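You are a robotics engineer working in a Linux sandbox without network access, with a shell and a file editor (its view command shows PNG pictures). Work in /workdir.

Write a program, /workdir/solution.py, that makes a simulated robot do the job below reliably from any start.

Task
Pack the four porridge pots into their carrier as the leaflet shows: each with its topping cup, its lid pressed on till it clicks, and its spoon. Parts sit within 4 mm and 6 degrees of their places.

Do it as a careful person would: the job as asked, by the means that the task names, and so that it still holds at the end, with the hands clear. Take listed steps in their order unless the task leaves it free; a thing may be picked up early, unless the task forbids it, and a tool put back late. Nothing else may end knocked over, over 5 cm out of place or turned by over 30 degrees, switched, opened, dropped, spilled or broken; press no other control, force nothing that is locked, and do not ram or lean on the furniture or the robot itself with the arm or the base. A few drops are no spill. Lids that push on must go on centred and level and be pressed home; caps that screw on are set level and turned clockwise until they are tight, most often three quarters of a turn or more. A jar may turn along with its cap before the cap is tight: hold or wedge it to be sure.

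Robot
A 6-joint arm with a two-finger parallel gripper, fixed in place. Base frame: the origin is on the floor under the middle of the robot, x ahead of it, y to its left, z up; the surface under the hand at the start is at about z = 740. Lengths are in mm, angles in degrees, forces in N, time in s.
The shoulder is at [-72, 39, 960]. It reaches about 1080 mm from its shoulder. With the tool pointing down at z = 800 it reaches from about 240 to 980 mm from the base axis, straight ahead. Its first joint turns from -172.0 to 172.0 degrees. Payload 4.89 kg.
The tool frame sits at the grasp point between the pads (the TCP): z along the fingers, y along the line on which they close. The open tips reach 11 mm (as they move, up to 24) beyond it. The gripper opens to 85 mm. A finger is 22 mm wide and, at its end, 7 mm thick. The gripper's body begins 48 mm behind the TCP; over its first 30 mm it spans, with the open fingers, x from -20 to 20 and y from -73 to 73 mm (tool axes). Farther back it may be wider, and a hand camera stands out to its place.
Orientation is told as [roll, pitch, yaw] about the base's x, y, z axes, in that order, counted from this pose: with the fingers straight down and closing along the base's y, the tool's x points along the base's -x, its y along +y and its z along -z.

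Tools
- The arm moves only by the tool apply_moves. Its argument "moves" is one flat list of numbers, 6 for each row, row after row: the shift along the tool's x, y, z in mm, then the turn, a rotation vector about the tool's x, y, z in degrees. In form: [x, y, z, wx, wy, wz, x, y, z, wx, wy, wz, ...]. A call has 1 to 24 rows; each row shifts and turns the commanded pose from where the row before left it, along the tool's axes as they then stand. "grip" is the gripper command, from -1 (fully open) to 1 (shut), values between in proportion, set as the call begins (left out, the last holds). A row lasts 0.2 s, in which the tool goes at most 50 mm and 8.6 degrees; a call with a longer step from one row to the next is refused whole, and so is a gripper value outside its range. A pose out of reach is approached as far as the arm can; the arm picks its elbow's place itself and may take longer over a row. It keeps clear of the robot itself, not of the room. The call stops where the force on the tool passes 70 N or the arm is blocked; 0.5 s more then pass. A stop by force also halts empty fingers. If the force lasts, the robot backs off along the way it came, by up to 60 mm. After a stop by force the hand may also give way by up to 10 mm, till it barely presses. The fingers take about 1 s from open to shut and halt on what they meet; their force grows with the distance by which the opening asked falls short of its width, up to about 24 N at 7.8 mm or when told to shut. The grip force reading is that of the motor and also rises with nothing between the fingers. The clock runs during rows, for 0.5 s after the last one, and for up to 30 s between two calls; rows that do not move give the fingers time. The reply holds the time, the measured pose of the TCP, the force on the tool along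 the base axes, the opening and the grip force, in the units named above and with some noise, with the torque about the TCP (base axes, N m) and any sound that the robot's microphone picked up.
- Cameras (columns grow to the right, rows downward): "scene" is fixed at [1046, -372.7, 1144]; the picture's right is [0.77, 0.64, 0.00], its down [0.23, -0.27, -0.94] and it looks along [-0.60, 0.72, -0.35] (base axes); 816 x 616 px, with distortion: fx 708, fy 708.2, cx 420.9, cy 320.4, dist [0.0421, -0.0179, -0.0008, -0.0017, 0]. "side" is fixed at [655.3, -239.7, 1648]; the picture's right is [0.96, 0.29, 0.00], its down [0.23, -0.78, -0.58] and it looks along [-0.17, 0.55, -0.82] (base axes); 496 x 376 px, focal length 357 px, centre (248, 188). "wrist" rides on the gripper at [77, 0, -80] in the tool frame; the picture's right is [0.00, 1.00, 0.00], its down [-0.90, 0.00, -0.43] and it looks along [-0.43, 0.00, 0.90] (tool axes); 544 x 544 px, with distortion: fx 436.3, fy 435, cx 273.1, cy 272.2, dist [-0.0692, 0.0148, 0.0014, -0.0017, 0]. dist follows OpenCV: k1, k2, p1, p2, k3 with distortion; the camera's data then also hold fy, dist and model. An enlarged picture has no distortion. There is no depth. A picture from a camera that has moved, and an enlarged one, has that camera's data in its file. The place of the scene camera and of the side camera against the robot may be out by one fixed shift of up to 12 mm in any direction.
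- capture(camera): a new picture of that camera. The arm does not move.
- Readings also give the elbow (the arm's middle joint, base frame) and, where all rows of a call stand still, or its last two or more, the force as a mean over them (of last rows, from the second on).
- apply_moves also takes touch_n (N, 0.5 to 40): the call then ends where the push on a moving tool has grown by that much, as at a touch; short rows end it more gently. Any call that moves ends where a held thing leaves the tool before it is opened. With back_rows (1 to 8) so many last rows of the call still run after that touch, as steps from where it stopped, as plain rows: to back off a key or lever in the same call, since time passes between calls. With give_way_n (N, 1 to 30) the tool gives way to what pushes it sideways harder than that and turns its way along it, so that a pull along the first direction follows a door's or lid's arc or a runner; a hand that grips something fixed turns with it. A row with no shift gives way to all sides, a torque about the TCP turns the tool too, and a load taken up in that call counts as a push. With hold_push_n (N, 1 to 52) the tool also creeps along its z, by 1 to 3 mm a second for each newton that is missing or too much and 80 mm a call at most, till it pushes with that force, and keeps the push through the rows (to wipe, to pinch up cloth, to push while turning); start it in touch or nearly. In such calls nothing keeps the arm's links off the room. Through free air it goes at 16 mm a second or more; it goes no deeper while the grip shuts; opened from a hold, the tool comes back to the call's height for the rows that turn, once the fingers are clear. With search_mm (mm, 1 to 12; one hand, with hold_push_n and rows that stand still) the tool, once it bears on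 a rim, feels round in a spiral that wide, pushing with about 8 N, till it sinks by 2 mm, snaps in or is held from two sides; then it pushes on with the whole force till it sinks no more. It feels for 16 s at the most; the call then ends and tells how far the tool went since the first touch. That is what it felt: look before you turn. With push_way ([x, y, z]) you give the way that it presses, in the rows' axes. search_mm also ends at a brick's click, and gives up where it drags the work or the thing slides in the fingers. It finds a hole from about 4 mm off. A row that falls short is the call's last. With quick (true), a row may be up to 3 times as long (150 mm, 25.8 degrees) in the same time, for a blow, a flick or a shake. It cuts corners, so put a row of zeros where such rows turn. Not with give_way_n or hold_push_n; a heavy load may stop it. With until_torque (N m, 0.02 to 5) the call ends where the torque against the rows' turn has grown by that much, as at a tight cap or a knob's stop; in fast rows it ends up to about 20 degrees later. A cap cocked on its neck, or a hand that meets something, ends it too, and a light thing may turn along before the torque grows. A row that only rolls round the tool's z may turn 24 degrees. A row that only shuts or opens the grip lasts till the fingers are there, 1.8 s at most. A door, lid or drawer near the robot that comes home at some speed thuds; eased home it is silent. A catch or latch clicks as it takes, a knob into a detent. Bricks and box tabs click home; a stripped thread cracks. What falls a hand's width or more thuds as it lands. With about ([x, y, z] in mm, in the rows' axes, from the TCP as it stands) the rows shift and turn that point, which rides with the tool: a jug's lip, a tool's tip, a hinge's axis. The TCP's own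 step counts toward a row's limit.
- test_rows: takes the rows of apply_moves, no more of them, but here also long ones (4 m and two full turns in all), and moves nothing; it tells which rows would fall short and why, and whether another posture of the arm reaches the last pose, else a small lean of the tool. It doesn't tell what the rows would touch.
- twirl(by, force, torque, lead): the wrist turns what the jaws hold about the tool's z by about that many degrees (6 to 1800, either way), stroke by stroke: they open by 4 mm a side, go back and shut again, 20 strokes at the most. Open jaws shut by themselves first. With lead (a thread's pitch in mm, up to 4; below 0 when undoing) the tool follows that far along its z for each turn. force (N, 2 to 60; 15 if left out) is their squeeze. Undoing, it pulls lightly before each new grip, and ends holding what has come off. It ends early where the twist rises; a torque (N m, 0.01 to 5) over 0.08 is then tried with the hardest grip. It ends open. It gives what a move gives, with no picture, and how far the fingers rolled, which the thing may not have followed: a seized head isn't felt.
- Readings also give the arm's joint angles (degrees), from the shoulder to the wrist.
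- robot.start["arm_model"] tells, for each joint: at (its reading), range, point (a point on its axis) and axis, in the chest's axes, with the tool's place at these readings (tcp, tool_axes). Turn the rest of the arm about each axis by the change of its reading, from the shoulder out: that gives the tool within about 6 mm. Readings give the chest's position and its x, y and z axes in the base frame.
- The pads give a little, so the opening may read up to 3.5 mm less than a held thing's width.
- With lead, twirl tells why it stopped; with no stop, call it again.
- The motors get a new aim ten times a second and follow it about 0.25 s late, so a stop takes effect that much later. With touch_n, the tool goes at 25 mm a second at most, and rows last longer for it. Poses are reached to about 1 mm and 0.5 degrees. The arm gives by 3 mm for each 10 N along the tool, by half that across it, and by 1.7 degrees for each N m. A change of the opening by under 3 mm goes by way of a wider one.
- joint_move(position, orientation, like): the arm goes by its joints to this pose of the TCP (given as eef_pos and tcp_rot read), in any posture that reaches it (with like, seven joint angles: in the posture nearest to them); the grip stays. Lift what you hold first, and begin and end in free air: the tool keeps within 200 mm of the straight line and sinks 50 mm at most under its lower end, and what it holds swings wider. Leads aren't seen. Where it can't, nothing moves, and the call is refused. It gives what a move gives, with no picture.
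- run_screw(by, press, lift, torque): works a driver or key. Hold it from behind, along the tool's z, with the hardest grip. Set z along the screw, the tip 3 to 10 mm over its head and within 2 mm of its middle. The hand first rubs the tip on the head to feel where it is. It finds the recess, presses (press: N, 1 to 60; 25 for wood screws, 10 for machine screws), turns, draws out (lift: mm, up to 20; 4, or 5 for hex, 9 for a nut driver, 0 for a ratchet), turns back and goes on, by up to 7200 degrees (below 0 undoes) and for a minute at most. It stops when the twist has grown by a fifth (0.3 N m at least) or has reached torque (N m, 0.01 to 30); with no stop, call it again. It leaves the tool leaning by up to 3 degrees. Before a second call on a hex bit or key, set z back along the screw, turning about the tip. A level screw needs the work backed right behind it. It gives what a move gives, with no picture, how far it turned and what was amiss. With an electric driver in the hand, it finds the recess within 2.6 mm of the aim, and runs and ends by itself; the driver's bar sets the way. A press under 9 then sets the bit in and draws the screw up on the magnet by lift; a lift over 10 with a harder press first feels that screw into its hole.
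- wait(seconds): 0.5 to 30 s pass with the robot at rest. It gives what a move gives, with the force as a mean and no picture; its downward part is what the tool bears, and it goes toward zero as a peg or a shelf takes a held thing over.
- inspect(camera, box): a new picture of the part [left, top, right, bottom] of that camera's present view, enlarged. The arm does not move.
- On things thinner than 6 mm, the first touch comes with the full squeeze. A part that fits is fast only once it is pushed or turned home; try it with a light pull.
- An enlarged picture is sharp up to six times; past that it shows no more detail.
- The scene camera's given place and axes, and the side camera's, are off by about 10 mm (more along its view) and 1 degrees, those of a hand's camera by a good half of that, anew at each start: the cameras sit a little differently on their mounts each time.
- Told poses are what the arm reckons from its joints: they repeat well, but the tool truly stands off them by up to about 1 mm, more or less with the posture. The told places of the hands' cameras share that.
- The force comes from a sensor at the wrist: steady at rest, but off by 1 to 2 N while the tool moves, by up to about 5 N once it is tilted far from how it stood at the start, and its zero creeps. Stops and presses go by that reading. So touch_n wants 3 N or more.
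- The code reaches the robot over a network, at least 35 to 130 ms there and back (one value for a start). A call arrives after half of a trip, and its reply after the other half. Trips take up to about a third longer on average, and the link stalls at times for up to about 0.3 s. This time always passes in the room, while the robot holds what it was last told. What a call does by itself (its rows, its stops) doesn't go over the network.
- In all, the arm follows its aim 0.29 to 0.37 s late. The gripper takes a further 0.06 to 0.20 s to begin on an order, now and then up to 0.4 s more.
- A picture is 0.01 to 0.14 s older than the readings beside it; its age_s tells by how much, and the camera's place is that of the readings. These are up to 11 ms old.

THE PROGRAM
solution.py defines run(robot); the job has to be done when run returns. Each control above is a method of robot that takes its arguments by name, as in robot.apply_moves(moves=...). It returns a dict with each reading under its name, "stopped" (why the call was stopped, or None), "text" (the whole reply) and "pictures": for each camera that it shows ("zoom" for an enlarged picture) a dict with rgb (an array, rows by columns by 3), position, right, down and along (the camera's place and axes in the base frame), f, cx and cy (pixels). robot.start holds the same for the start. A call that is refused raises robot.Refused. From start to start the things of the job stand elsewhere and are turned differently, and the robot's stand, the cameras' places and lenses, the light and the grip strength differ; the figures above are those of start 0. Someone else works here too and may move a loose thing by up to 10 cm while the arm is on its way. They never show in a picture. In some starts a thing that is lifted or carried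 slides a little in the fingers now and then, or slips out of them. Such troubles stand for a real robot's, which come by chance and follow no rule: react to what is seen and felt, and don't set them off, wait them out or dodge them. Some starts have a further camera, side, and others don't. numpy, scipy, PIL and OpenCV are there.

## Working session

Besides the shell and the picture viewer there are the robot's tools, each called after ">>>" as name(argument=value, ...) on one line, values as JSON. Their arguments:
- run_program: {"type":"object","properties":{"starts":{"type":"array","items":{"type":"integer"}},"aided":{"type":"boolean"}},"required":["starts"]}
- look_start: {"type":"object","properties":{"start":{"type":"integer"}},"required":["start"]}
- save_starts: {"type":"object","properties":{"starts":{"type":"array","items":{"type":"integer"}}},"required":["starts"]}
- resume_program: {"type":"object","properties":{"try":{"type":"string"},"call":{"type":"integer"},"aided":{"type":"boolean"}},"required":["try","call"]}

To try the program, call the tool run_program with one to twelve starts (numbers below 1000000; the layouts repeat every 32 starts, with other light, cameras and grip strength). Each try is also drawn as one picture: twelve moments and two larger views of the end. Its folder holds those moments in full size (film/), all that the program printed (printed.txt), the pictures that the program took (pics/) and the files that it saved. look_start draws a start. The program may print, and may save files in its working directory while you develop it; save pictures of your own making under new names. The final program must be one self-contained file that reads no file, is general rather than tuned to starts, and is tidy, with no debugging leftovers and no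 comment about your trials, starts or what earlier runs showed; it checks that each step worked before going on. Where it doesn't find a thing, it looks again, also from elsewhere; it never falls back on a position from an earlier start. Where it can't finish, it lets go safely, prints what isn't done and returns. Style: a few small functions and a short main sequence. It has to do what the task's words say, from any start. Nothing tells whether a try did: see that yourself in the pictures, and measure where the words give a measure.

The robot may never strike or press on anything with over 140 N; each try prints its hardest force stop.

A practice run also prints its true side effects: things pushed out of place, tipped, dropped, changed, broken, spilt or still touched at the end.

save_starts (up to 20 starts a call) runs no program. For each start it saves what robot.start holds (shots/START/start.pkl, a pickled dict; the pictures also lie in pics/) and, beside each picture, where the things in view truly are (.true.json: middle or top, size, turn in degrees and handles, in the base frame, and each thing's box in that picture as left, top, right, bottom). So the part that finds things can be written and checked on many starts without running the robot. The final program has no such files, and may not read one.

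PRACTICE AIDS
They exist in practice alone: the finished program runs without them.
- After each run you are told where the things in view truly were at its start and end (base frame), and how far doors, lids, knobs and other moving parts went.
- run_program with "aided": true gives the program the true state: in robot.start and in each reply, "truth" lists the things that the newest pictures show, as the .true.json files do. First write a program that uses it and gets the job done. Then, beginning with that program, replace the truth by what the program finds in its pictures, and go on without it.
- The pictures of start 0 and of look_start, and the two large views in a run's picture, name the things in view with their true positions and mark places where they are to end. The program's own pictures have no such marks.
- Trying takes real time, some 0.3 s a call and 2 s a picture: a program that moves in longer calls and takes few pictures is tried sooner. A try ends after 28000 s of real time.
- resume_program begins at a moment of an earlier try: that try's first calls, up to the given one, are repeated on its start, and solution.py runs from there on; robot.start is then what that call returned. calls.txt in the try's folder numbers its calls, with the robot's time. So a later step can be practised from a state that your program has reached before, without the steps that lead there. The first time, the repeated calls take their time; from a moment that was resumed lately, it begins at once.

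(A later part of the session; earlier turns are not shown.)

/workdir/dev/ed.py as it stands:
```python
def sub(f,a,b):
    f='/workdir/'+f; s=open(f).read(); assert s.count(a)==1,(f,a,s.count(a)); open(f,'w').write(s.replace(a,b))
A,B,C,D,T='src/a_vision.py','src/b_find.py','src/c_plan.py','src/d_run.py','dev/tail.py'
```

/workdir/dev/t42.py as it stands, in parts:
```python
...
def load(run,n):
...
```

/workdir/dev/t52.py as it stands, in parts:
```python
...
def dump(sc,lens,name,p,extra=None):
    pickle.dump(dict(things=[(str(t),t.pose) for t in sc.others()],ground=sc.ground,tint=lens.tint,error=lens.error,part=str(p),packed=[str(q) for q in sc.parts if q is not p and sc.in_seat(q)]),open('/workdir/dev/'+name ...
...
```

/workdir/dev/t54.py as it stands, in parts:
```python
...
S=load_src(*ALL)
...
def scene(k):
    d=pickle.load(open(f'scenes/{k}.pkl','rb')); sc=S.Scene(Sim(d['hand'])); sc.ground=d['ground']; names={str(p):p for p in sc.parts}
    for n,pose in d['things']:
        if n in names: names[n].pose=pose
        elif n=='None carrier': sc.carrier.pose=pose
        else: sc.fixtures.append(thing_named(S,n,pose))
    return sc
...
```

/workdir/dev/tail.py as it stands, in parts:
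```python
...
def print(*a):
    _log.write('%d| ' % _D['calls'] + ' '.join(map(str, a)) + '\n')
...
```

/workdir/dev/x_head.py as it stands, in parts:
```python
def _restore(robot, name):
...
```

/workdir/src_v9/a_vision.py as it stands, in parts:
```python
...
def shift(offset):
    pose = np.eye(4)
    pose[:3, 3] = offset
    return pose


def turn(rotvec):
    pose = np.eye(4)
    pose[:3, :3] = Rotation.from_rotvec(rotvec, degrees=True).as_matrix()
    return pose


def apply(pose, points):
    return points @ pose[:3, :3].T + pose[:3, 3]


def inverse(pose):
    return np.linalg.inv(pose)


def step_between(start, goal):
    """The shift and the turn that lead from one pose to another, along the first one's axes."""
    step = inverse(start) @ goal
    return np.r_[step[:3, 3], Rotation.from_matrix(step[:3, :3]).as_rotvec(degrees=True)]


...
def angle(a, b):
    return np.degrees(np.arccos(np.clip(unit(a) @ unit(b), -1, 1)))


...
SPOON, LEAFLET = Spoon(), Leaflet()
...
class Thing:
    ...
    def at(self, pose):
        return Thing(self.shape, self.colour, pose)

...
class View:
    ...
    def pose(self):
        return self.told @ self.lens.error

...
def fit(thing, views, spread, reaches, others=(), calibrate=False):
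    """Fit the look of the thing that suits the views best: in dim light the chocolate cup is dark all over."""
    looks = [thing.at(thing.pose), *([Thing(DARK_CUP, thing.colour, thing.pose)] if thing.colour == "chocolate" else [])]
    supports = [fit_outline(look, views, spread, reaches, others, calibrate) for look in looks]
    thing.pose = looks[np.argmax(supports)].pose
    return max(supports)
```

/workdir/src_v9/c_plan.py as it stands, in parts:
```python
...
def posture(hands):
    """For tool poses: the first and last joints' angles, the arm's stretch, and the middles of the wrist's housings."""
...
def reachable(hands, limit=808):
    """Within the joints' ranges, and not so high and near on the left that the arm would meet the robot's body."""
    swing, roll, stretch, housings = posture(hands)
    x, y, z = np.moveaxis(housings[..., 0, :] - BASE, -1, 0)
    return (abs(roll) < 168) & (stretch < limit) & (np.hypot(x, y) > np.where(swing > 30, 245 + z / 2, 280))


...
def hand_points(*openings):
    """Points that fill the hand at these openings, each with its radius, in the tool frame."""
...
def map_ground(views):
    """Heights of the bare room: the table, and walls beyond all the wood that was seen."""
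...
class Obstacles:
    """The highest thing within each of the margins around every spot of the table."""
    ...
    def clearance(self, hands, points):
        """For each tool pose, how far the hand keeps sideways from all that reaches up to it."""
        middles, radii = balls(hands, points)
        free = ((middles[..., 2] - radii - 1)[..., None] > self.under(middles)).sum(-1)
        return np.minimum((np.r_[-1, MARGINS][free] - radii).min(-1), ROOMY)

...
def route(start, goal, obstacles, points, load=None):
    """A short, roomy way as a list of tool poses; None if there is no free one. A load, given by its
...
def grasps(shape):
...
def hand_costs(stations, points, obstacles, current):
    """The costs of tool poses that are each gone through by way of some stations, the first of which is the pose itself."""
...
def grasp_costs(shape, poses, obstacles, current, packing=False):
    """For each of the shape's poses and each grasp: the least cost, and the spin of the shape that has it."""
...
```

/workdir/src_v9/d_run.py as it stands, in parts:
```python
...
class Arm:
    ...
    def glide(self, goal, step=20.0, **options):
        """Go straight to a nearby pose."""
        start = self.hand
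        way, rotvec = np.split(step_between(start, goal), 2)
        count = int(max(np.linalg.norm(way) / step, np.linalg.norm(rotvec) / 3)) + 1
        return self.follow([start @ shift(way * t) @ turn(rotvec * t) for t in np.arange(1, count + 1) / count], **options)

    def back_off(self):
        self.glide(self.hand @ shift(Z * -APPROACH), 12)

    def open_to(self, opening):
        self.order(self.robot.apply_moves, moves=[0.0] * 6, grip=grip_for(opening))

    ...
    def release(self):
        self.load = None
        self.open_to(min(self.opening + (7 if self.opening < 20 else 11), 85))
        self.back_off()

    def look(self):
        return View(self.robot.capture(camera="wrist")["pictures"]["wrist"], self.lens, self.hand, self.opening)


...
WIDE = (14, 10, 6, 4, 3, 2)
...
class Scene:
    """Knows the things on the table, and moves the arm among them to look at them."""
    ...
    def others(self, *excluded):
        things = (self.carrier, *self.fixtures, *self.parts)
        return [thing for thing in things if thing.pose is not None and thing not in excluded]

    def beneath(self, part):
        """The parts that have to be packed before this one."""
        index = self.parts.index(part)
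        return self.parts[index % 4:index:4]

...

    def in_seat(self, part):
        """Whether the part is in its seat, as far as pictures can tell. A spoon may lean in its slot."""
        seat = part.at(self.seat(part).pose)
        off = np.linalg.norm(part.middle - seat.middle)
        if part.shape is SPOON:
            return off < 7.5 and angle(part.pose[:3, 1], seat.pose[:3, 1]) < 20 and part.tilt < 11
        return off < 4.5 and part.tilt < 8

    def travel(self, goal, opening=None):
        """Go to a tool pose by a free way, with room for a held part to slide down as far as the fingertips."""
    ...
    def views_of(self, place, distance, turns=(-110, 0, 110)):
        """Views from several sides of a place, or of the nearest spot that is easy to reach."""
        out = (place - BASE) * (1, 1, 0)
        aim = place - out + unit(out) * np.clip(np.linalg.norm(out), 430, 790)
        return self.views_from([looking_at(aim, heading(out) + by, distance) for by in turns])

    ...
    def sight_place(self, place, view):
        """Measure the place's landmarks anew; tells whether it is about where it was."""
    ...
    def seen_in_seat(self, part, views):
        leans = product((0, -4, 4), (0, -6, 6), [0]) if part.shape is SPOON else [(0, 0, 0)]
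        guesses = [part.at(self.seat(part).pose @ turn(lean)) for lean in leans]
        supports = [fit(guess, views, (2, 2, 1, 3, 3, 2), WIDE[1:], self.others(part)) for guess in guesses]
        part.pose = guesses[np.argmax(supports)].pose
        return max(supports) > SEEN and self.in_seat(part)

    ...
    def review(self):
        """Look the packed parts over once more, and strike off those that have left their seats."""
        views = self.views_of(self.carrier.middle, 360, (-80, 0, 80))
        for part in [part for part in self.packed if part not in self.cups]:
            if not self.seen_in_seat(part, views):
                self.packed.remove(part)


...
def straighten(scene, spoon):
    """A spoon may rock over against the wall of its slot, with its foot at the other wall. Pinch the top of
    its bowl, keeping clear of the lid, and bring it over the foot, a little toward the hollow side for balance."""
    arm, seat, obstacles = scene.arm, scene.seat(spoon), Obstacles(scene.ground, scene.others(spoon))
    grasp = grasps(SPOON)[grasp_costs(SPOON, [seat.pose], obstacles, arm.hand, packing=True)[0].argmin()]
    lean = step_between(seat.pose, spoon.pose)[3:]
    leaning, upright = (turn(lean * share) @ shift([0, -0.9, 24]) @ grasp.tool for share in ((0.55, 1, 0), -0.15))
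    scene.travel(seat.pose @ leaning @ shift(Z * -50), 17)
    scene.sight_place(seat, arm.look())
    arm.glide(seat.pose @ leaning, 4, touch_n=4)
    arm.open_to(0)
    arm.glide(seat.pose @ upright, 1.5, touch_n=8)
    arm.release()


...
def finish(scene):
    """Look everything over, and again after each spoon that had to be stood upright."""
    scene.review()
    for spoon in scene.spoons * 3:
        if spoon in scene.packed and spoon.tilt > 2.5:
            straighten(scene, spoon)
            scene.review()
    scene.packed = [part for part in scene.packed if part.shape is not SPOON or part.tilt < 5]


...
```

```bash
cd /workdir && cat src/c_plan.py && cat dev/t42.py && tail -30 runs/053_start172/calls.txt
```

```text
# ---------------------------------------------------------------- reach and room

BASE = np.array([60.0, 0.0, 960.0])
DOWN = turn(Y * 180)
CELL, SPAN = 2.0, 1300.0
MARGINS = np.array([0, 2, 4, 8, 14, 22, 34, 48, 62, 76])
ROOMY = 14
BOWS = [0 * X] + [apply(turn(Z * yaw), X * size) for size, yaw in product((50, 110, 190), range(0, 360, 45))]


def posture(hands):
    """For tool poses: the first and last joints' angles, the arm's stretch, and the middles of the wrist's housings."""
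    x, y, z, tcp = np.moveaxis(hands[..., :3, :], -1, 0)
    outer = tcp - 242 * z
    east, north = (outer - BASE)[..., 0], (outer - BASE)[..., 1]
    swing = np.arctan2(north, east) - np.arcsin(np.minimum(134 / np.hypot(east, north), 1))
    across = np.stack([-np.sin(swing), np.cos(swing), 0 * swing], -1)
    link = unit(np.cross(z, across))
    inner = outer - 100 * link
    roll = np.degrees(np.arctan2((link * y).sum(-1), -(link * x).sum(-1)))
    stretch = np.linalg.norm(inner - 134 * across - BASE, axis=-1)
    return np.degrees(swing), roll, stretch, np.stack([outer, inner, inner - 65 * across, inner - 130 * across], -2)


def reachable(hands, limit=808):
    """Within the joints' ranges, and not so high and near on the left that the arm would meet the robot's body."""
    swing, roll, stretch, housings = posture(hands)
    x, y, z = np.moveaxis(housings[..., 0, :] - BASE, -1, 0)
    return (abs(roll) < 168) & (stretch < limit) & (np.hypot(x, y) > np.where(swing > 30, 245 + z / 2, 280))


@cache
def hand_points(*openings):
    """Points that fill the hand at these openings, each with its radius, in the tool frame."""
    def filled(low, high, step, radius):
        axes = [np.linspace(a, b, int(abs(b - a) / step) + 2) for a, b in zip(low, high)]
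        return [(*point, radius) for point in product(*axes)]
    points = [(0, 0, z, 46) for z in (-120, -160, -200)]
    for low, high in (((-16, -69, -75), (16, 69, -52)), ((66, -14, -121), (98, 14, -80)), ((-54, -13, -116), (-34, 13, -70))):
        points += filled(low, high, 20, 8)
    for opening in openings:
        for low, high in finger_boxes(opening):
            points += filled(low, high, 15, 0)
    return np.array(points)


def balls(hands, points):
    """The middles and radii of balls that fill the hand and the wrist, for each tool pose."""
    middles = points[:, :3] @ hands[:, :3, :3].transpose(0, 2, 1) + hands[:, None, :3, 3]
    return np.concatenate([middles, posture(hands)[3]], 1), np.r_[points[:, 3], [60] * 4]


def cells(points):
    return ((points[..., :2] + SPAN) / CELL).round().astype(np.int32).clip(0, int(2 * SPAN / CELL) - 1)


def level_ground(height):
    return np.full((int(2 * SPAN / CELL),) * 2, height, np.int16)


def paint(heights, points, height):
    outline = cv2.convexHull(cells(points))
    x, y, w, h = cv2.boundingRect(outline)
    inside = cv2.fillConvexPoly(np.zeros((h, w), np.uint8), outline - (x, y), 1) > 0
    window = heights[y:y + h, x:x + w]
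    window[inside] = np.maximum(window[inside], round(height))


def map_ground(views):
    """Heights of the bare room: the table, and walls beyond all the wood that was seen."""
    ticks = np.arange(-SPAN, SPAN, 8.0)
    spots = np.stack([*np.meshgrid(ticks, ticks), np.full((len(ticks),) * 2, TABLE)], -1)
    wood = [ellipse(BASE, X * 300, Y * 300, 12)[:, :3]]
    for view in views:
        patch = cv2.erode((view.mask("wood") > 127).astype(np.uint8), np.ones((7, 7)))
        _, labels, stats, _ = cv2.connectedComponentsWithStats(patch)
        wide = np.r_[0, stats[1:, cv2.CC_STAT_AREA] > 8000].astype(np.float32)[labels]
        wood.append(spots[view.sees(spots) & (view.pixel_size(spots) > 0.2) & (sample(wide, view.project(spots)) > 0.9)])
    return cv2.fillConvexPoly(level_ground(3000), cv2.convexHull(cells(np.vstack(wood))), TABLE)


class Obstacles:
    """The highest thing within each of the margins around every spot of the table."""

    def __init__(self, ground, things):
        self.things, heights = things, ground.copy()
        for thing in things:
            hull = thing.hull
            for level in np.arange(hull[:, 2].max(), hull[:, 2].min(), -6):
                paint(heights, hull[hull[:, 2] > level - 7], level)
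        layers = [heights]
        for k in range(1, int(MARGINS[-1] / CELL) + 1):
            heights = cv2.dilate(heights, cv2.getStructuringElement(cv2.MORPH_CROSS if k % 2 else cv2.MORPH_RECT, (3, 3)))
            if k * CELL in MARGINS:
                layers.append(heights)
        self.layers = np.stack(layers, -1)

    def under(self, points, layer=slice(None)):
        column, row = np.moveaxis(cells(points), -1, 0)
        return self.layers[row, column, layer]

    def astray(self, points):
        """How far the points lie outside the area between the things, beyond which the table may end."""
        area = cv2.convexHull(np.array([thing.middle[:2] for thing in self.things if thing.shape is not LEAFLET], np.float32))
        return np.array([max(-cv2.pointPolygonTest(area, tuple(point[:2]), True), 0) for point in points])

    def clearance(self, hands, points):
        """For each tool pose, how far the hand keeps sideways from all that reaches up to it."""
        middles, radii = balls(hands, points)
        free = ((middles[..., 2] - radii - 1)[..., None] > self.under(middles)).sum(-1)
        return np.minimum((np.r_[-1, MARGINS][free] - radii).min(-1), ROOMY)

    def headroom(self, hands, points, room):
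        """For each tool pose, how far the hand could sink before it came level with anything within this room."""
        middles, radii = balls(hands, points)
        return (middles[..., 2] - radii - self.under(middles, np.searchsorted(MARGINS, radii + room))).min(-1)


def sweep(start, goal):
    """Closely spaced tool poses from start to goal. The hand turns the way its last joint allows,
    and its lean changes evenly, so that what it holds stays upright."""
    def split(hand):
        x, y, z, w = Rotation.from_matrix((hand @ DOWN)[:3, :3]).as_quat()
        yaw, (swing, roll) = np.degrees(2 * np.arctan2(z, w)), posture(hand)[:2]
        lean = Rotation.from_matrix((turn(Z * -yaw) @ hand @ DOWN)[:3, :3]).as_rotvec(degrees=True)
        return np.r_[hand[:3, 3], lean, yaw + 360 * round((swing - roll - yaw) / 360)]
    return np.array([shift(s[:3]) @ turn(Z * s[6]) @ turn(s[3:6]) @ DOWN for s in np.linspace(split(start), split(goal), 120)])


def thinned(poses):
    """Of closely spaced poses, as few as keep each step within a row's length."""
    kept = [poses[0]]
    for before, pose in zip(poses, poses[1:]):
        step = step_between(kept[-1], pose)
        if np.linalg.norm(step[:3]) > 40 or np.linalg.norm(step[3:]) > 7.5:
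            kept.append(before)
    return [*kept[1:], poses[-1]]


def route(start, goal, obstacles, points, load=None):
    """A short, roomy way as a list of tool poses; None if there is no free one. A load, given by its
    points in the tool frame, is carried as low as things allow and kept away from the table's edge."""
    straight, best, least = sweep(start, goal), None, np.inf
    bulge = 1 - np.linspace(-1, 1, len(straight)) ** 2
    lowest = straight[:, 2, 3] if load is None else TABLE + 22 - (straight[:, 2, :3] @ load.T).min(1)
    for room, bow in product((ROOMY, 8, 2), BOWS):
        hands = straight.copy()
        hands[:, :3, 3] += np.outer(bulge, bow)
        heights = np.maximum(hands[:, 2, 3] - obstacles.headroom(hands, points, room) + 18, lowest)
        heights[[0, -1]] = np.maximum(heights[[0, -1]], (start[2, 3], goal[2, 3]))
        gone = np.linalg.norm(np.diff(hands[:, :2, 3], axis=0, prepend=hands[:1, :2, 3]), axis=1).cumsum()
        hands[:, 2, 3] = (heights - np.maximum(abs(gone[:, None] - gone) - 20, 0)).max(1)
        way = np.vstack([start[:3, 3], hands[:, :3, 3], goal[:3, 3]])
        hazard = 0 if load is None else ((way[:, 2] - lowest.mean()) / 35) ** 2 + (obstacles.astray(way) / 15) ** 2
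        lengths = np.linalg.norm(np.gradient(way, axis=0), axis=1)
        cost = (lengths * (1 + hazard)).sum() * (ROOMY / room) ** 0.5 + 20 * (ROOMY - room)
        if cost < least and reachable(hands[3:], 812).all():
            best, least = hands, cost
    return None if best is None else [*thinned(sweep(start, best[0])), *thinned(best), *thinned(sweep(best[-1], goal))]


def parking_spots(obstacles, near):
    """Free, flat spots among the things, at an easy reach and not far from a place."""
    spots = grid(1000, 20, (0,))
    spots = spots[obstacles.astray(spots) < 10]
    heights = obstacles.under(spots)
    spots[:, 2] = heights[:, 0]
    lowest = cv2.erode(obstacles.layers[..., 0], np.ones((45, 45)))[tuple(cells(spots).T[::-1])]
    room = MARGINS[(heights <= spots[:, 2:]).sum(1) - 1] * (lowest == spots[:, 2]) * (spots[:, 2] <= TRAY_TOP)
    order = np.argsort(np.linalg.norm(spots - near, axis=1) / 20 - room + abs(np.hypot(*(spots - BASE)[:, :2].T) - 600) / 8)
    chosen = []
    for spot in spots[order][room[order] >= 48]:
        if all(np.linalg.norm(spot - other) > 80 for other in chosen):
            chosen.append(spot)
    return chosen[:7]


# ---------------------------------------------------------------- grasps

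APPROACH = 80


@dataclass
class Grasp:
    """A way to hold a part: the tool's pose in the part's frame, the width held, the opening around the part,
    a cost for being less sure than others, whether the part can be packed with it, and the way that
    the fingertips feel on for the surface under a flat part."""
    tool: np.ndarray
    width: float
    opening: float
    cost: float
    final: bool = False
    feel: np.ndarray = None


def touching(point, attitude, way):
    """The tool's pose in which the nearly shut fingertips, coming along a way, first meet the point."""
    leading = np.sign((way @ attitude[:3, :3]).round(2)) * (11, 7, 0)
    return shift(point) @ attitude @ shift(-leading - Z * tip_length(10))


@cache
def grasps(shape):
    def family(point, beyond, width, opening, leans, cost=0, spins=(0,)):
        """The fingers close on the point and reach so far beyond it, leaning from the part's axis."""
        return [Grasp(shift(point) @ turn(Z * spin) @ turn(Y * lean * side) @ DOWN @ shift(Z * (beyond - tip_length(width))),
                      width, opening, cost + min(lean, 45) / 2, lean < 40)
                for lean in leans for side in {1, -1 if lean % 180 else 1} for spin in spins]
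    slight, steep = (0, 12, 24, 35), range(45, 181, 15)
    if shape is POT:
        return (family(Z * 76.5, 15, 57.3, 72, slight) + family(Z * 44, 14, 52, 72, steep[:7], 10)
                + family(Z * 44, 3, 52, 62, steep[1:6], 40))
    if shape is LID:
        return (family(Z * 12, 7, 58.3, 72, slight[:3]) + family(Z * 13, 3, 58.3, 72, slight, 15)
                + family(Z * 8, 0, 58.3, 72, steep, 20))
    if shape is not SPOON:
        return (family(Z * 23, 3, 52, 68, slight) + family(Z * 23, 0, 52, 68, steep[:5], 20)
                + family(Z * 19, -5, 49.3, 68, steep[5:], 20))
    found = family((0, 0.9, 91), 17, 6.5, 28, slight[:3], spins=(0, 180))
    for z, lean, side, spin in product((60, 38, 14), (45, 60, 90, 120, 135), (1, -1), (90, 270)):
        attitude = turn(Z * spin) @ turn(Y * lean * side) @ DOWN
        way = Y * np.sign(attitude[1, 2])
        found.append(Grasp(touching(Z * z, attitude, way), 10, 20, 20 + abs(z - 55) / 2, feel=way * 6))
    return found


def hand_costs(stations, points, obstacles, current):
    """The costs of tool poses that are each gone through by way of some stations, the first of which is the pose itself."""
    slant = np.degrees(np.arccos(np.clip(-stations[0][:, 2, 2], -1, 1)))
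    usable = (slant < 66) & np.all([reachable(hands) for hands in (*stations, shift(Z * 90) @ stations[0])], 0)
    costs = np.full(len(slant), np.inf)
    if usable.any():
        room = np.min([obstacles.clearance(hands[usable], points) for hands in stations], 0)
        _, roll, stretch, _ = posture(stations[0][usable])
        costs[usable] = (np.where(room < 0, np.inf, 80 / (1 + np.maximum(room, 0) / 2)) + slant[usable] / 5
                         + abs(roll - posture(current)[1]) / 60 + np.maximum(abs(roll) - 140, 0) / 3
                         + np.maximum(stretch - 780, 0) / 2 + np.maximum(330 - stretch, 0) / 5)
    return costs


def grasp_costs(shape, poses, obstacles, current, packing=False):
    """For each of the shape's poses and each grasp: the least cost, and the spin of the shape that has it."""
    spins = np.array([turn(Z * spin) for spin in (range(0, 360, 10) if isinstance(shape, Round) else [0])])
    costs = np.full((len(poses), len(grasps(shape)), len(spins)), np.inf)
    for k, grasp in enumerate(grasps(shape)):
        if grasp.final or not packing:
            hands = (np.array(poses)[:, None] @ spins @ grasp.tool).reshape(-1, 4, 4)
            stations = [hands, hands @ shift(Z * -35), hands @ shift(Z * -APPROACH), shift(Z * 45) @ hands]
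            points = hand_points(grasp.width, grasp.width + 8 if packing else grasp.opening)
            costs[:, k] = hand_costs(stations, points, obstacles, current).reshape(len(poses), -1) + grasp.cost / 2
    return costs.min(-1), spins[costs.argmin(-1)]


def next_step(takes, puts):
    """Which place and grasp come next on the cheapest way to the first of the places, with new grips at up to
    three others; None if there is no such way. takes holds each grasp's cost now, puts its cost at each place."""
    onward = np.r_[0, np.full(len(puts) - 1, np.inf)][:, None]
    for _ in range(3):
        onward[1:, 0] = (puts[1:] + (puts + onward).min(0)).min(1) + 100
    totals = takes + puts + onward
    return np.unravel_index(totals.argmin(), totals.shape) if totals.min() < np.inf else None


def best_drag(spoon, obstacles, current):
    """How to drag a hemmed-in spoon to where it can be gripped: the tool's pose on it and the way; or None."""
    spine, points = apply(spoon.pose, np.outer(np.arange(6, 105, 7), Z)), hand_points(0)
    along = turn(Z * heading(spoon.pose[:3, 2]))
    hands = np.array([touching(point + Z * 2, along @ attitude @ DOWN, -Z)
                      for point, attitude in product(spine[::3], tipped((0, 20, 35), 8, range(0, 360, 90)))])
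    costs = hand_costs([hands, hands @ shift(Z * -APPROACH)], points, obstacles, current)
    hands, shares = hands[np.argsort(costs)[:60]], np.linspace(0, 1, 9)
    ways = np.array([apply(along @ turn(Z * yaw), X * far) for yaw, far in product(range(0, 360, 15), (30, 60, 100))])
    ways = ways[obstacles.astray(spoon.middle + ways) <= obstacles.astray([spoon.middle]) + 20]
    swept = spine + (ways[:, None] * shares[:, None])[:, :, None]
    ways = ways[(obstacles.under(swept, 0) < swept[..., 2] + 3).all((1, 2))]
    ends = grasp_costs(SPOON, [shift(way) @ spoon.pose for way in ways], obstacles, current)[0].min(1) if len(ways) else []
    for way in ways[np.argsort(np.minimum(ends, 200) + np.linalg.norm(ways, axis=1) * np.where(np.isinf(ends), -0.1, 0.1))]:
        stations = [*(shift(way * share) @ hands for share in shares), hands @ shift(Z * -APPROACH)]
        costs = hand_costs(stations, points, obstacles, current)
        if costs.min() < np.inf:
            return hands[costs.argmin()], way
    return None
from data import *
import json,os,time
np.set_printoptions(suppress=True,precision=1,linewidth=200)
S=load_src(*ALL)
RUNS=[(31,n) for n in range(104,116)]+[(35,n) for n in range(116,128)]
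def load(run,n):
    F='/workdir/runs/%03d_start%d/pics/'%(run,n)
    st=pickle.load(open(f'/workdir/shots/{n}/start.pkl','rb')); lens=S.Lens(S.white_balance([st['pictures']['scene']['rgb']]))
    cam=S.inverse(hand_of(S,st))@S.View(st['pictures']['wrist'],lens).told
    N=sorted(int(os.path.basename(f)[:3]) for f in glob.glob(F+'*_wrist.png'))[1:]
    def get(k,w=85):
        pic=json.load(open(F+'%03d_wrist.json'%k)); pic['rgb']=cv2.imread(F+'%03d_wrist.png'%k)[...,::-1].copy()
        v=S.View(pic,lens,S.View(pic,lens).told@S.inverse(cam),w); v.n=k; return v
    T=[]
    for f in glob.glob(f'/workdir/shots/{n}/pics/*.true.json'):
        for t in json.load(open(f))['things']:
            if not any(u['name']==t['name'] and np.linalg.norm(np.array(u['centre'])-t['centre'])<5 for u in T): T.append(t)
    V=[get(k) for k in N[:4]]; sc=S.Scene(FakeArm(V[-1].hand)); q=S.calibrate(sc.carrier,V)
    V+=[get(k) for k in N[4:14]]; lens.tint=S.white_balance([v.rgb for v in V])
    for v in V: v.masks.clear()
    S.fit(sc.carrier,V,S.LEVEL,(4,3,2,2),calibrate=True)
    leaflet=S.find_marked(S.LEAFLET,S.LEAFLET.marks,[d[0] for d in S.DAYS],V,least=.5)
    if leaflet is not None: sc.fixtures.append(S.Thing(S.LEAFLET,None,leaflet))
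    return sc,V,T,q,get,N
def truth_for(p,T):
    same=[t for t in T if p.shape.name==t['name'].split()[-1] and (p.shape.name!='cup' or p.colour in t['name'])]
    return min(same,key=lambda t:np.linalg.norm(p.middle-t['centre'])) if same else None
def one(a):
    t0=time.process_time(); sc,V,T,q,_,_=load(*a); out='%d cal %.2f '%(a[1],q)
    for p in sc.parts:
        t1=time.process_time(); sure=sc.spot(p,V); dt=time.process_time()-t1
        if p.pose is None: out+=f'[{p} NONE] '; continue
        t=truth_for(p,T); e=np.linalg.norm(p.middle-t['centre']) if t else -1; tl=p.tilt-t['tilt'] if t else 0
        if str(p)=='blue lid': e=tl=0
        if not sure or e>3.5 or abs(tl)>6 or p.shape is S.PLAIN_CUP: out+='[%s %s e%.1f t%.0f %.0fs] '%(p,'' if sure else 'UNSURE',e,tl,dt)
    return out+'%.0fs'%(time.process_time()-t0)
if __name__=='__main__':
    from multiprocessing import Pool
    cv2.setNumThreads(1)
    for o in Pool(2).imap(one,[r for r in RUNS if len(sys.argv)<2 or str(r[1]) in sys.argv]): print(o,flush=True)
313 661.3 s apply_moves
314 661.4 s capture
315 664.9 s apply_moves
316 666.8 s apply_moves
317 671.8 s apply_moves
318 673.3 s wait
319 674.5 s apply_moves
320 676.8 s apply_moves
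321 676.8 s capture
322 681.9 s apply_moves
323 682.0 s capture
324 686.5 s apply_moves
325 686.6 s capture
326 688.3 s apply_moves
327 690.0 s apply_moves
328 694.6 s apply_moves
329 694.7 s capture
330 698.2 s apply_moves
331 700.1 s apply_moves
332 705.1 s apply_moves
333 706.6 s wait
334 708.0 s apply_moves
335 710.3 s apply_moves
336 710.3 s capture
337 714.5 s apply_moves
338 714.5 s capture
339 718.3 s apply_moves
340 718.4 s capture
341 722.1 s apply_moves
342 722.1 s capture
```

View /workdir/runs/053_start172/film.png

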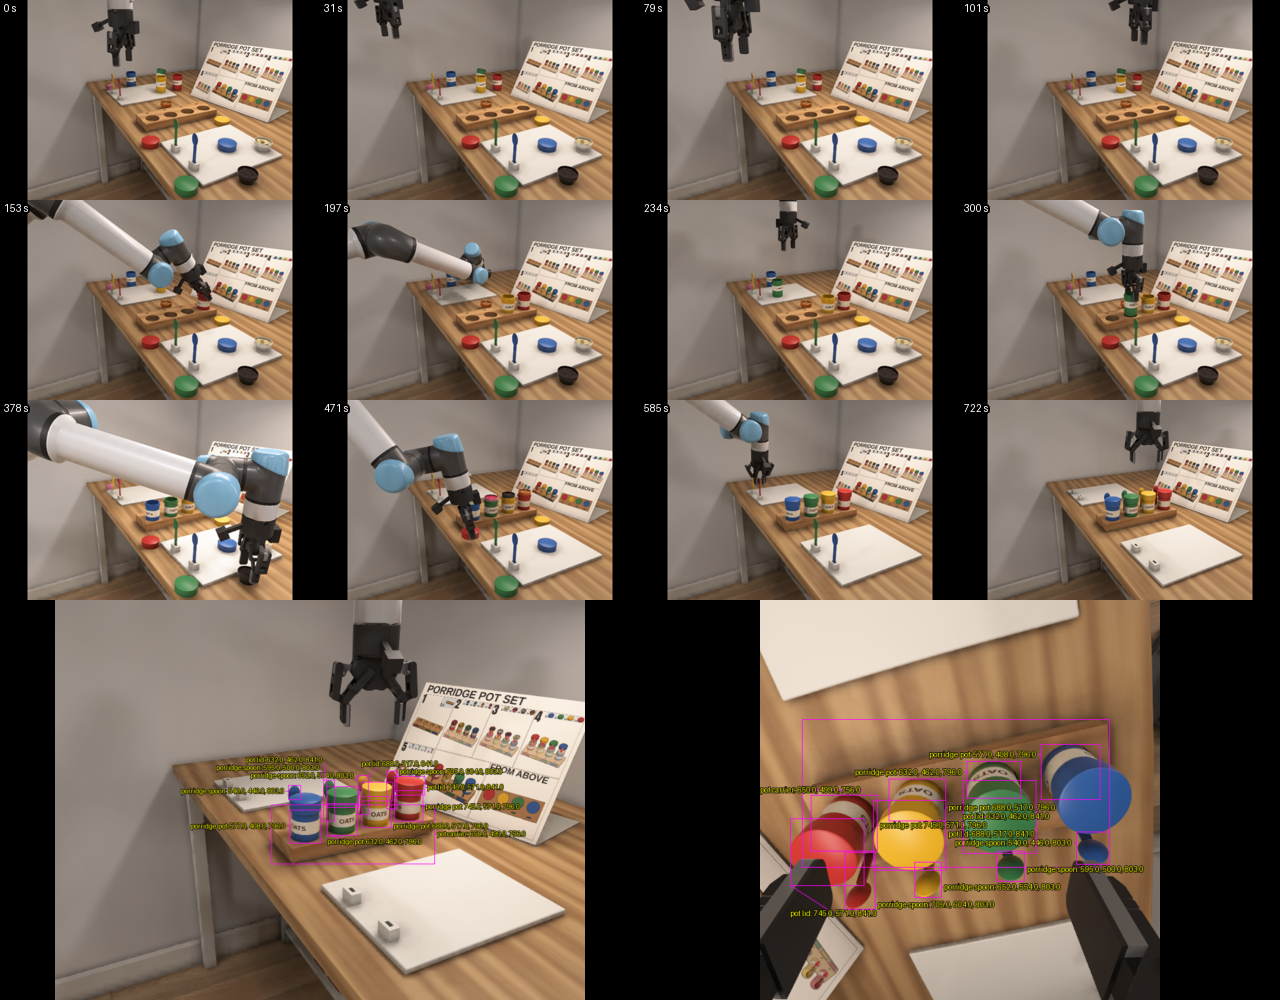

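```bash
cd /workdir/dev && cat > t60.py <<'E'
from t42 import *
sc,V,T,q,get,N=load(53,172); W=[get(k) for k in N[-3:]]
sc.ground=S.map_ground(V)
for p in sc.parts: p.pose=sc.seat(p).pose
S.fit(sc.carrier,W,(3,3,.01,.01,.01,2),S.WIDE[1:],sc.others(sc.carrier))
for p in sc.parts: p.pose=sc.seat(p).pose
for p in sc.spoons: sc.seen_in_seat(p,W)
spoon=sc.spoons[0]; hand=W[-1].hand
seat=sc.seat(spoon); ob=S.Obstacles(sc.ground,sc.others(spoon))
c=S.grasp_costs(S.SPOON,[seat.pose],ob,hand,packing=True)[0]; print(c[0][:12], c.argmin())
lean=S.step_between(seat.pose,spoon.pose)[3:]; print(lean)
Z=S.Z
for k,g in enumerate(S.grasps(S.SPOON)[:10]):
    leaning,upright=(S.turn(lean*share)@S.shift([0,-.9,24])@g.tool for share in ((.55,1,0),-.15))
    H=np.array([seat.pose@leaning@S.shift(Z*-50),seat.pose@leaning,seat.pose@upright])
    r=S.route(hand,H[0],S.Obstacles(sc.ground,sc.others()),S.hand_points(85,17))
    print(k,H[1][:3,2].round(2),S.posture(H)[1],S.posture(H)[2],S.reachable(H),ob.clearance(H,S.hand_points(17)),r is not None)
pickle.dump((sc.carrier.pose,[p.pose for p in sc.parts],[(f.shape.name,f.pose) for f in sc.fixtures],sc.ground,hand),open('s172.pkl','wb'))
E
python t60.py; cat t54.py; cat x_head.py x3.py; cat build.sh
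```

```text
[inf inf inf inf inf inf inf inf inf inf inf inf] 0
[0.  4.5 0.5]
0 [ 0.1  0.1 -1. ] [170.2 170.3 170.7] [772.  764.9 799.5] [False False False] [14.  4.  4.] False
1 [ 0.1  0.1 -1. ] [-9.8 -9.7 -9.3] [772.  764.9 799.5] [ True  True  True] [14.  4.  4.] True
2 [ 0.2  0.2 -1. ] [169.9 170.  170.3] [707.5 712.3 745.1] [False False False] [14.  4.  4.] False
3 [-0.1 -0.1 -1. ] [-9.1 -9.1 -8.6] [838.6 820.9 856. ] [False False False] [14.  4.  4.] False
4 [-0.1 -0.1 -1. ] [170.9 170.9 171.4] [838.6 820.9 856. ] [False False False] [14.  4.  4.] False
5 [ 0.2  0.2 -1. ] [-10.1 -10.   -9.7] [707.5 712.3 745.1] [ True  True  True] [14.  4.  4.] True
6 [ 0.3  0.3 -0.9] [170.  170.3 170.3] [648.7 666.2 695.8] [False False False] [14.  2. -1.] False
7 [-0.2 -0.2 -0.9] [-8.1 -8.2 -7.6] [904.2 877.4 912. ] [False False False] [14. -1.  0.] False
8 [-0.2 -0.2 -0.9] [171.9 171.8 172.4] [904.2 877.4 912. ] [False False False] [14. -1.  0.] False
9 [ 0.3  0.3 -0.9] [-10.   -9.7  -9.7] [648.7 666.2 695.8] [ True  True  True] [14.  2. -1.] True
from data import *
import time
np.set_printoptions(suppress=True,precision=1,linewidth=200)
S=load_src(*ALL)
class Sim(S.Arm):
    hand=None; opening=85
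    def __init__(s,hand): s.hand=hand; s.load=None; s.log=[]
    def follow(s,poses,**o):
        s.hand=poses[-1]; s.log.append((sys._getframe(2).f_code.co_name,poses,o))
        if 'grip' in o: s.opening=(1-o['grip'])*85/2
        if s.load: s.load.pose=s.hand@s.grip
        return True
def scene(k):
    d=pickle.load(open(f'scenes/{k}.pkl','rb')); sc=S.Scene(Sim(d['hand'])); sc.ground=d['ground']; names={str(p):p for p in sc.parts}
    for n,pose in d['things']:
        if n in names: names[n].pose=pose
        elif n=='None carrier': sc.carrier.pose=pose
        else: sc.fixtures.append(thing_named(S,n,pose))
    return sc
def one(k):
    sc=scene(k); arm=sc.arm; out='%2d '%k; top=0
    for group in (sc.pots,sc.cups,sc.lids,sc.spoons):
      for p in sorted(group,key=lambda p:p.tilt>30):
        for i in range(4):
            try:
                step=S.plan(sc,p)
                if step is None: out+=f'[{p} NO STEP] '; break
                g,spin,place=step; p.pose=p.pose@spin
                sc.travel(p.pose@g.tool@S.shift(S.Z*-80),g.opening); arm.hand=p.pose@g.tool; arm.opening=g.width; arm.hold(p); sc.origin=p.pose
                n=len(arm.log); h=arm.hand; S.lift(sc)
                if len(arm.log)-n>1: out+='[%s aside %s] '%(p,(arm.hand-h)[:2,3].round())
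                sc.travel(arm.hand_for(place.pose,place.depth+place.headroom))
                top=max(top,max(S.apply(q@arm.grip,p.shape.hull)[:,2].min() for q in arm.log[-1][1]))
                if p.colour in ('blue','banana'):
                    sp=S.safe_place(sc)
                    if sp.offset is sc.origin: out+=f'[{p} no safe place] '
                    else:
                        h=arm.hand; sc.travel(arm.hand_for(sp.pose,45)); arm.hand=h
                p.pose=place.pose; arm.hand=p.pose@g.tool@S.shift(S.Z*-80); arm.load=None
                if place.host is sc.seat(p).host: break
            except S.Setback as e:
                out+=f'[{p} {e}] '; arm.load=None; break
        p.pose=sc.seat(p).pose; sc.packed.append(p)
    return out+'top %.0f'%top
if __name__=='__main__':
    from multiprocessing import Pool
    cv2.setNumThreads(1)
    for o in Pool(2).imap(one,[int(a) for a in sys.argv[1:]] or range(32)): print(o,flush=True)

def _restore(robot, name):
    import pickle
    d = pickle.load(open('/workdir/dev/' + name, 'rb'))
    arm = Arm.__new__(Arm); arm.robot, arm.reply, arm.heard = robot, robot.start, ""
    arm.lens = Lens(d['tint']); arm.lens.error = d['error']; arm.load = arm.grip = arm.held_width = None
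    sc = Scene(arm); sc.ground = d['ground']; names = {str(p): p for p in sc.parts}
    for n, pose in d['things']:
        if n in names: names[n].pose = pose
        elif n == 'None carrier': sc.carrier.pose = pose
        else: sc.fixtures.append(Thing(globals()[n.split()[1].upper()], None, pose))
    sc.packed = [names[n] for n in d['packed']]
    return sc, names[d['part']]
import sys
def run(robot):
    sc, p = _restore(robot, 's157.pkl'); arm = sc.arm
    gl = Arm.glide
    def glide(s, goal, *a, **k):
        r = gl(s, goal, *a, **k)
        if sys._getframe(1).f_code.co_name == 'straighten': print('  ', 'ok' if r else 'STOP', np.round(sc.carrier.pose[:3, :3].T @ (s.hand - goal)[:3, 3], 1), s.opening, end='')
        return r
    Arm.glide = glide
    def review():
        sc.review(); print('\nR', len(sc.packed), *['r(%.1f %.1f) |' % (*step_between(sc.seat(q).pose, q.pose)[3:5],) for q in sc.spoons])
    for leans in (((-4, 0), (-4, 6), (-4, -6), (4, 0)), ((-4, 6), (-4, 0), (-4, 0), (0, -6))):
        print('INJECT', leans)
        for q, lean in zip(sc.spoons, leans):
            seat = sc.seat(q).pose
            g = grasps(SPOON)[grasp_costs(SPOON, [seat], Obstacles(sc.ground, sc.others(q)), arm.hand, packing=True)[0].argmin()]
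            a, b = (pose @ shift(Z * 24) @ g.tool for pose in (seat, seat @ shift(Z * 12) @ turn(np.array([*lean, 0.])) @ shift(Z * -12)))
            sc.travel(a @ shift(Z * -40), 22); arm.glide(a, 4, touch_n=4); arm.open_to(0); arm.glide(b, 1.5, touch_n=3); arm.release()
        review()
        for _ in range(2):
            L = [q for q in sc.spoons if q in sc.packed and q.tilt > 2.5]
            for q in L: straighten(sc, q); print()
            if L: review()
#!/bin/sh
# DROP="'spoon','red pot'" SPAN=0,1 TILT=0 drops these parts on purpose; RESUME="'020_start18',382" [LOOK="'red lid'"] [EXP=dev/e.py] for resume_program
cd /workdir; cat src/a_vision.py src/b_find.py src/c_plan.py src/d_run.py > solution.py
if [ "$1" != final ]; then cat dev/tail.py >> solution.py; echo "_DROP, _SPAN, _TILT = [$DROP], (${SPAN:-0,1}), ${TILT:-0}" >> solution.py; fi
if [ -n "$RESUME" ]; then cat dev/resume.py $EXP >> solution.py; echo "_RESUME, _LOOK = ($RESUME), [$LOOK]" >> solution.py; fi
python3 -c "import ast;ast.parse(open('/workdir/solution.py').read())"; wc -l solution.py
```

```bash
cd /workdir/dev && cat t56.py && cat > e60.py <<'E'
from ed import *
sub(D,'''    arm, seat, obstacles = scene.arm, scene.seat(spoon), Obstacles(scene.ground, scene.others(spoon))
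    grasp = grasps(SPOON)[grasp_costs(SPOON, [seat.pose], obstacles, arm.hand, packing=True)[0].argmin()]
    lean = step_between(seat.pose, spoon.pose)[3:]
    leaning, upright = (turn(lean * share) @ shift([0, -0.9, 24]) @ grasp.tool for share in ((0.55, 1, 0), -0.15))
    scene.travel(seat.pose @ leaning @ shift(Z * -50), 17)
    scene.sight_place(seat, arm.look())
    arm.glide(seat.pose @ leaning, 4, touch_n=4)
    arm.open_to(0)
    arm.glide(seat.pose @ upright, 1.5, touch_n=8)
''','''    arm, seat, obstacles = scene.arm, scene.seat(spoon), Obstacles(scene.ground, scene.others(spoon, *scene.beneath(spoon)))
    tools = shift([0, -0.9, 24]) @ np.array([grasp.tool for grasp in grasps(SPOON) if grasp.final])
    lean = step_between(seat.pose, spoon.pose)[3:]
    leaning, upright = (turn(lean * share) @ tools for share in ((0.55, 1, 0), -0.15))
    stations = [seat.pose @ hands for hands in (upright, leaning, leaning @ shift(Z * -50))]
    best = hand_costs(stations, hand_points(17), obstacles, arm.hand).argmin()
    scene.travel(stations[-1][best], 17)
    scene.sight_place(seat, arm.look())
    arm.glide(seat.pose @ leaning[best], 4, touch_n=4)
    arm.open_to(0)
    arm.glide(seat.pose @ upright[best], 1.5, touch_n=8)
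''')
sub(D,'''    def in_seat(self, part):
        """Whether the part is in its seat, as far as pictures can tell. A spoon may lean in its slot."""
        seat = part.at(self.seat(part).pose)
        off = np.linalg.norm(part.middle - seat.middle)
        if part.shape is SPOON:
            return off < 7.5 and angle(part.pose[:3, 1], seat.pose[:3, 1]) < 20 and part.tilt < 11
        return off < 4.5 and part.tilt < 8
''','''    def within(self, part, distance, tilt):
        return np.linalg.norm(part.middle - part.at(self.seat(part).pose).middle) < distance and part.tilt < tilt

    def in_seat(self, part):
        """Whether the part is in its seat, as far as pictures can tell. A spoon may lean in its slot."""
        if part.shape is SPOON:
            return self.within(part, 7.5, 11) and angle(part.pose[:3, 1], self.seat(part).pose[:3, 1]) < 20
        return self.within(part, 4.5, 8)
''')
sub(D,'''        if spoon in scene.packed and spoon.tilt > 2.5:
            straighten(scene, spoon)
            scene.review()
    scene.packed = [part for part in scene.packed if part.shape is not SPOON or part.tilt < 5]
''','''        if spoon in scene.packed and not scene.within(spoon, 3.2, 2.5):
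            with suppress(Setback):
                straighten(scene, spoon)
            scene.review()
    scene.packed = [part for part in scene.packed if part.shape is not SPOON or scene.within(part, 4, 6)]
''')
E
python e60.py && cat > t61.py <<'E'
from t54 import *
from itertools import product
def one(k):
    sc=scene(k); arm=sc.arm; out='%2d '%k; Z=S.Z
    for p in sc.parts: p.pose=sc.seat(p).pose; sc.packed.append(p)
    arm.look=lambda:None; sc.sight_place=lambda *a:True; arm.open_to=lambda w:None
    def rel(): arm.opening=14; arm.back_off()
    arm.release=rel
    n=len(sc.views_of(sc.carrier.middle,360,(-80,0,80))); h0=arm.hand; out+='views %d '%n
    for p in sc.spoons:
        out+='| '
        for lean in ((-6,0),(6,0),(0,5),(0,-5),(-5,5)):
            arm.hand=h0; arm.opening=85; seat=sc.seat(p).pose; p.pose=seat@S.turn(np.array([*lean,0.])); m=len(arm.log)
            try:
                S.straighten(sc,p)
                H=np.array([l[1][-1] for l in arm.log[m:]])
                room=S.Obstacles(sc.ground,sc.others(p,*sc.beneath(p))).clearance(H,S.hand_points(17)).min()
                out+='%d/%d%s '%(round(S.angle(H[2][:3,2],-Z)),room,'' if S.reachable(H).all() else 'UNREACH')
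                if len(sc.views_of(sc.carrier.middle,360,(-80,0,80)))<n: out+='FEWER '
            except S.Setback as e: out+='FAIL '
            p.pose=seat
    return out
if __name__=='__main__':
    from multiprocessing import Pool
    cv2.setNumThreads(1)
    for o in Pool(2).imap(one,[int(a) for a in sys.argv[1:]] or range(32)): print(o,flush=True)
E
time timeout 560 python t61.py
```

```text
from t42 import *
sc,V,T,q,get,N=load(48,157); W=[get(k) for k in N[-3:]]
for p in sc.spoons: sc.spot(p,V)
sc.ground=S.map_ground(V); sc.fixtures+=S.find_trays(sc.spoons,V,sc.others())
for p in sc.parts: p.pose=sc.seat(p).pose
lens=V[0].lens
pickle.dump(dict(things=[(str(t),t.pose) for t in sc.others()],ground=sc.ground,tint=lens.tint,error=lens.error,part='blue spoon',packed=[str(q) for q in sc.parts]),open('/workdir/dev/s157.pkl','wb'))
 0 views 3 | 1/14 1/14 1/14 1/14 1/14 | 1/14 1/14 1/14 1/14 1/14 | 1/14 1/14 1/14 1/14 1/14 | 1/14 1/14 1/14 1/14 1/14 
 1 views 3 | 1/14 1/14 1/14 1/14 1/14 | 1/14 1/14 1/14 1/14 1/14 | 1/14 1/14 1/14 1/14 1/14 | 12/14 12/14 13/14 11/14 13/14 
 2 views 3 | 1/14 1/14 1/14 1/14 1/14 | 1/14 1/14 1/14 1/14 1/14 | 1/14 1/14 1/14 1/14 1/14 | 1/14 1/14 1/14 1/14 1/14 
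 3 views 3 | 1/14 1/14 1/14 1/14 1/14 | 1/14 1/14 1/14 1/14 1/14 | 1/14 1/14 1/14 1/14 1/14 | 1/14 1/14 1/14 1/14 1/14 
 4 views 3 | 1/14 1/14 1/14 1/14 1/14 | 1/14 1/14 1/14 1/14 1/14 | 1/14 1/14 1/14 1/14 1/14 | 1/14 1/14 1/14 1/14 1/14 
 5 views 3 | 1/14 1/14 1/14 1/14 1/14 | 1/14 1/14 1/14 1/14 1/14 | 1/14 1/14 1/14 1/14 1/14 | 1/14 1/14 1/14 1/14 1/14 
 6 views 3 | 1/14 1/14 1/14 1/14 1/14 | 1/14 1/14 1/14 1/14 1/14 | 1/14 1/14 1/14 1/14 1/14 | 1/14 1/14 1/14 1/14 1/14 
 7 views 3 | 1/14 1/14 1/14 1/14 1/14 | 1/14 1/14 1/14 1/14 1/14 | 1/14 1/14 1/14 1/14 1/14 | 1/14 1/14 1/14 1/14 1/14 
 8 views 3 | 1/14 1/14 1/14 1/14 1/14 | 1/14 1/14 1/14 1/14 1/14 | 1/14 1/14 1/14 1/14 1/14 | 1/14 1/14 1/14 1/14 1/14 
 9 views 3 | 1/14 1/14 1/14 1/14 1/14 | 1/14 1/14 1/14 1/14 1/14 | 1/14 1/14 1/14 1/14 1/14 | 1/14 1/14 1/14 1/14 1/14 
10 views 3 | 1/14 1/14 1/14 1/14 1/14 | 1/14 1/14 1/14 1/14 1/14 | 1/14 1/14 1/14 1/14 1/14 | 1/14 1/14 1/14 1/14 1/14 
11 views 3 | 1/14 1/14 1/14 1/14 1/14 | 1/14 1/14 1/14 1/14 1/14 | 1/14 1/14 1/14 1/14 1/14 | 1/14 1/14 1/14 1/14 1/14 
12 views 3 | 12/14 12/14 11/14 13/14 11/14 | 1/14 1/14 1/14 1/14 1/14 | 1/14 1/14 1/14 1/14 1/14 | 1/14 1/14 1/14 1/14 1/14 
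13 views 3 | 1/14 1/14 1/14 1/14 1/14 | 1/14 1/14 1/14 1/14 1/14 | 1/14 1/14 1/14 1/14 1/14 | 1/14 1/14 1/14 1/14 1/14 
14 views 3 | 1/14 1/14 1/14 1/14 1/14 | 1/14 1/14 1/14 1/14 1/14 | 1/14 1/14 1/14 1/14 1/14 | 1/14 1/14 1/14 1/14 1/14 
15 views 3 | 1/14 1/14 1/14 1/14 1/14 | 1/14 1/14 1/14 1/14 1/14 | 1/14 1/14 1/14 1/14 1/14 | 1/14 1/14 1/14 1/14 1/14 
16 views 3 | 1/14 1/14 1/14 1/14 1/14 | 1/14 1/14 1/14 1/14 1/14 | 1/14 1/14 1/14 1/14 1/14 | 1/14 1/14 1/14 1/14 1/14 
17 views 3 | 1/14 1/14 1/14 1/14 1/14 | 1/14 1/14 1/14 1/14 1/14 | 1/14 1/14 1/14 1/14 1/14 | 1/14 1/14 1/14 1/14 1/14 
18 views 3 | 1/14 1/14 1/14 1/14 1/14 | 1/14 1/14 1/14 1/14 1/14 | 1/14 1/14 1/14 1/14 1/14 | 1/14 1/14 1/14 1/14 1/14 
19 views 3 | 1/14 1/14 1/14 1/14 1/14 | 1/14 1/14 1/14 1/14 1/14 | 1/14 1/14 1/14 1/14 1/14 | 1/14 1/14 1/14 1/14 1/14 
20 views 3 | 1/14 1/14 1/14 1/14 1/14 | 1/14 1/14 1/14 1/14 1/14 | 1/14 1/14 1/14 1/14 1/14 | 1/14 1/14 1/14 1/14 1/14 
21 views 3 | 1/14 1/14 1/14 1/14 1/14 | 1/14 1/14 1/14 1/14 1/14 | 1/14 1/14 1/14 1/14 1/14 | 1/14 1/14 1/14 1/14 1/14 
22 views 3 | 1/14 1/14 1/14 1/14 1/14 | 1/14 1/14 1/14 1/14 1/14 | 1/14 1/14 1/14 1/14 1/14 | 1/14 1/14 1/14 1/14 1/14 
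23 views 3 | 1/14 1/14 1/14 1/14 1/14 | 1/14 1/14 1/14 1/14 1/14 | 1/14 1/14 1/14 1/14 1/14 | 1/14 1/14 1/14 1/14 1/14 
24 views 3 | 1/14 1/14 1/14 1/14 1/14 | 1/14 1/14 1/14 1/14 1/14 | 1/14 1/14 1/14 1/14 1/14 | 1/14 1/14 1/14 1/14 1/14 
25 views 3 | 1/14 1/14 1/14 1/14 1/14 | 1/14 1/14 1/14 1/14 1/14 | 1/14 1/14 1/14 1/14 1/14 | 1/14 1/14 1/14 1/14 1/14 
26 views 3 | 1/14 1/14 1/14 1/14 1/14 | 1/14 1/14 1/14 1/14 1/14 | 1/14 1/14 1/14 1/14 1/14 | 1/14 1/14 1/14 1/14 1/14 
27 views 3 | 1/14 1/14 1/14 1/14 1/14 | 1/14 1/14 1/14 1/14 1/14 | 1/14 1/14 1/14 1/14 1/14 | 1/14 1/14 1/14 1/14 1/14 
28 views 3 | 1/14 1/14 1/14 1/14 1/14 | 1/14 1/14 1/14 1/14 1/14 | 1/14 1/14 1/14 1/14 1/14 | 1/14 1/14 1/14 1/14 1/14 
29 views 3 | 1/14 1/14 1/14 1/14 1/14 | 1/14 1/14 1/14 1/14 1/14 | 1/14 1/14 1/14 1/14 1/14 | 1/14 1/14 1/14 1/14 1/14 
30 views 3 | 1/14 1/14 1/14 1/14 1/14 | 1/14 1/14 1/14 1/14 1/14 | 1/14 1/14 1/14 1/14 1/14 | 1/14 1/14 1/14 1/14 1/14 
31 views 3 | 1/14 1/14 1/14 1/14 1/14 | 1/14 1/14 1/14 1/14 1/14 | 1/14 1/14 1/14 1/14 1/14 | 1/14 1/14 1/14 1/14 1/14 
real	5m42.813s
user	10m14.102s
sys	0m53.333s
```

```bash
cd /workdir/dev && sed 's/load(48,157)/load(53,172)/; s/s157/s172/' t56.py > t62.py && python t62.py && cat > x4.py <<'E'
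def run(robot):
    sc, p = _restore(robot, 's172.pkl'); arm = sc.arm
    rv = Scene.review
    def review(s):
        rv(s); print('R', len(sc.packed), *['(%.1f %.1f) r(%.1f %.1f) |' % (*(apply(inverse(sc.seat(q).pose), q.middle) - SPOON.centre)[:2], *step_between(sc.seat(q).pose, q.pose)[3:5],) for q in sc.spoons])
    Scene.review = review
    finish(sc)
    q = sc.spoons[0]
    for lean in ((-4, 0), (4, 0), (0, -6), (-4, 6)):
        print('INJECT', lean)
        seat = sc.seat(q).pose; g = grasps(SPOON)[5]
        a, b = (pose @ shift(Z * 24) @ g.tool for pose in (seat, seat @ shift(Z * 12) @ turn(np.array([*lean, 0.])) @ shift(Z * -12)))
        sc.travel(a @ shift(Z * -40), 22); arm.glide(a, 4, touch_n=4); arm.open_to(0); arm.glide(b, 1.5, touch_n=3); arm.release()
        finish(sc)
    print(len(sc.packed))
E
cd .. && cat src/a_vision.py src/b_find.py src/c_plan.py src/d_run.py dev/x_head.py dev/x4.py > solution.py
```

```text
(no output)
```

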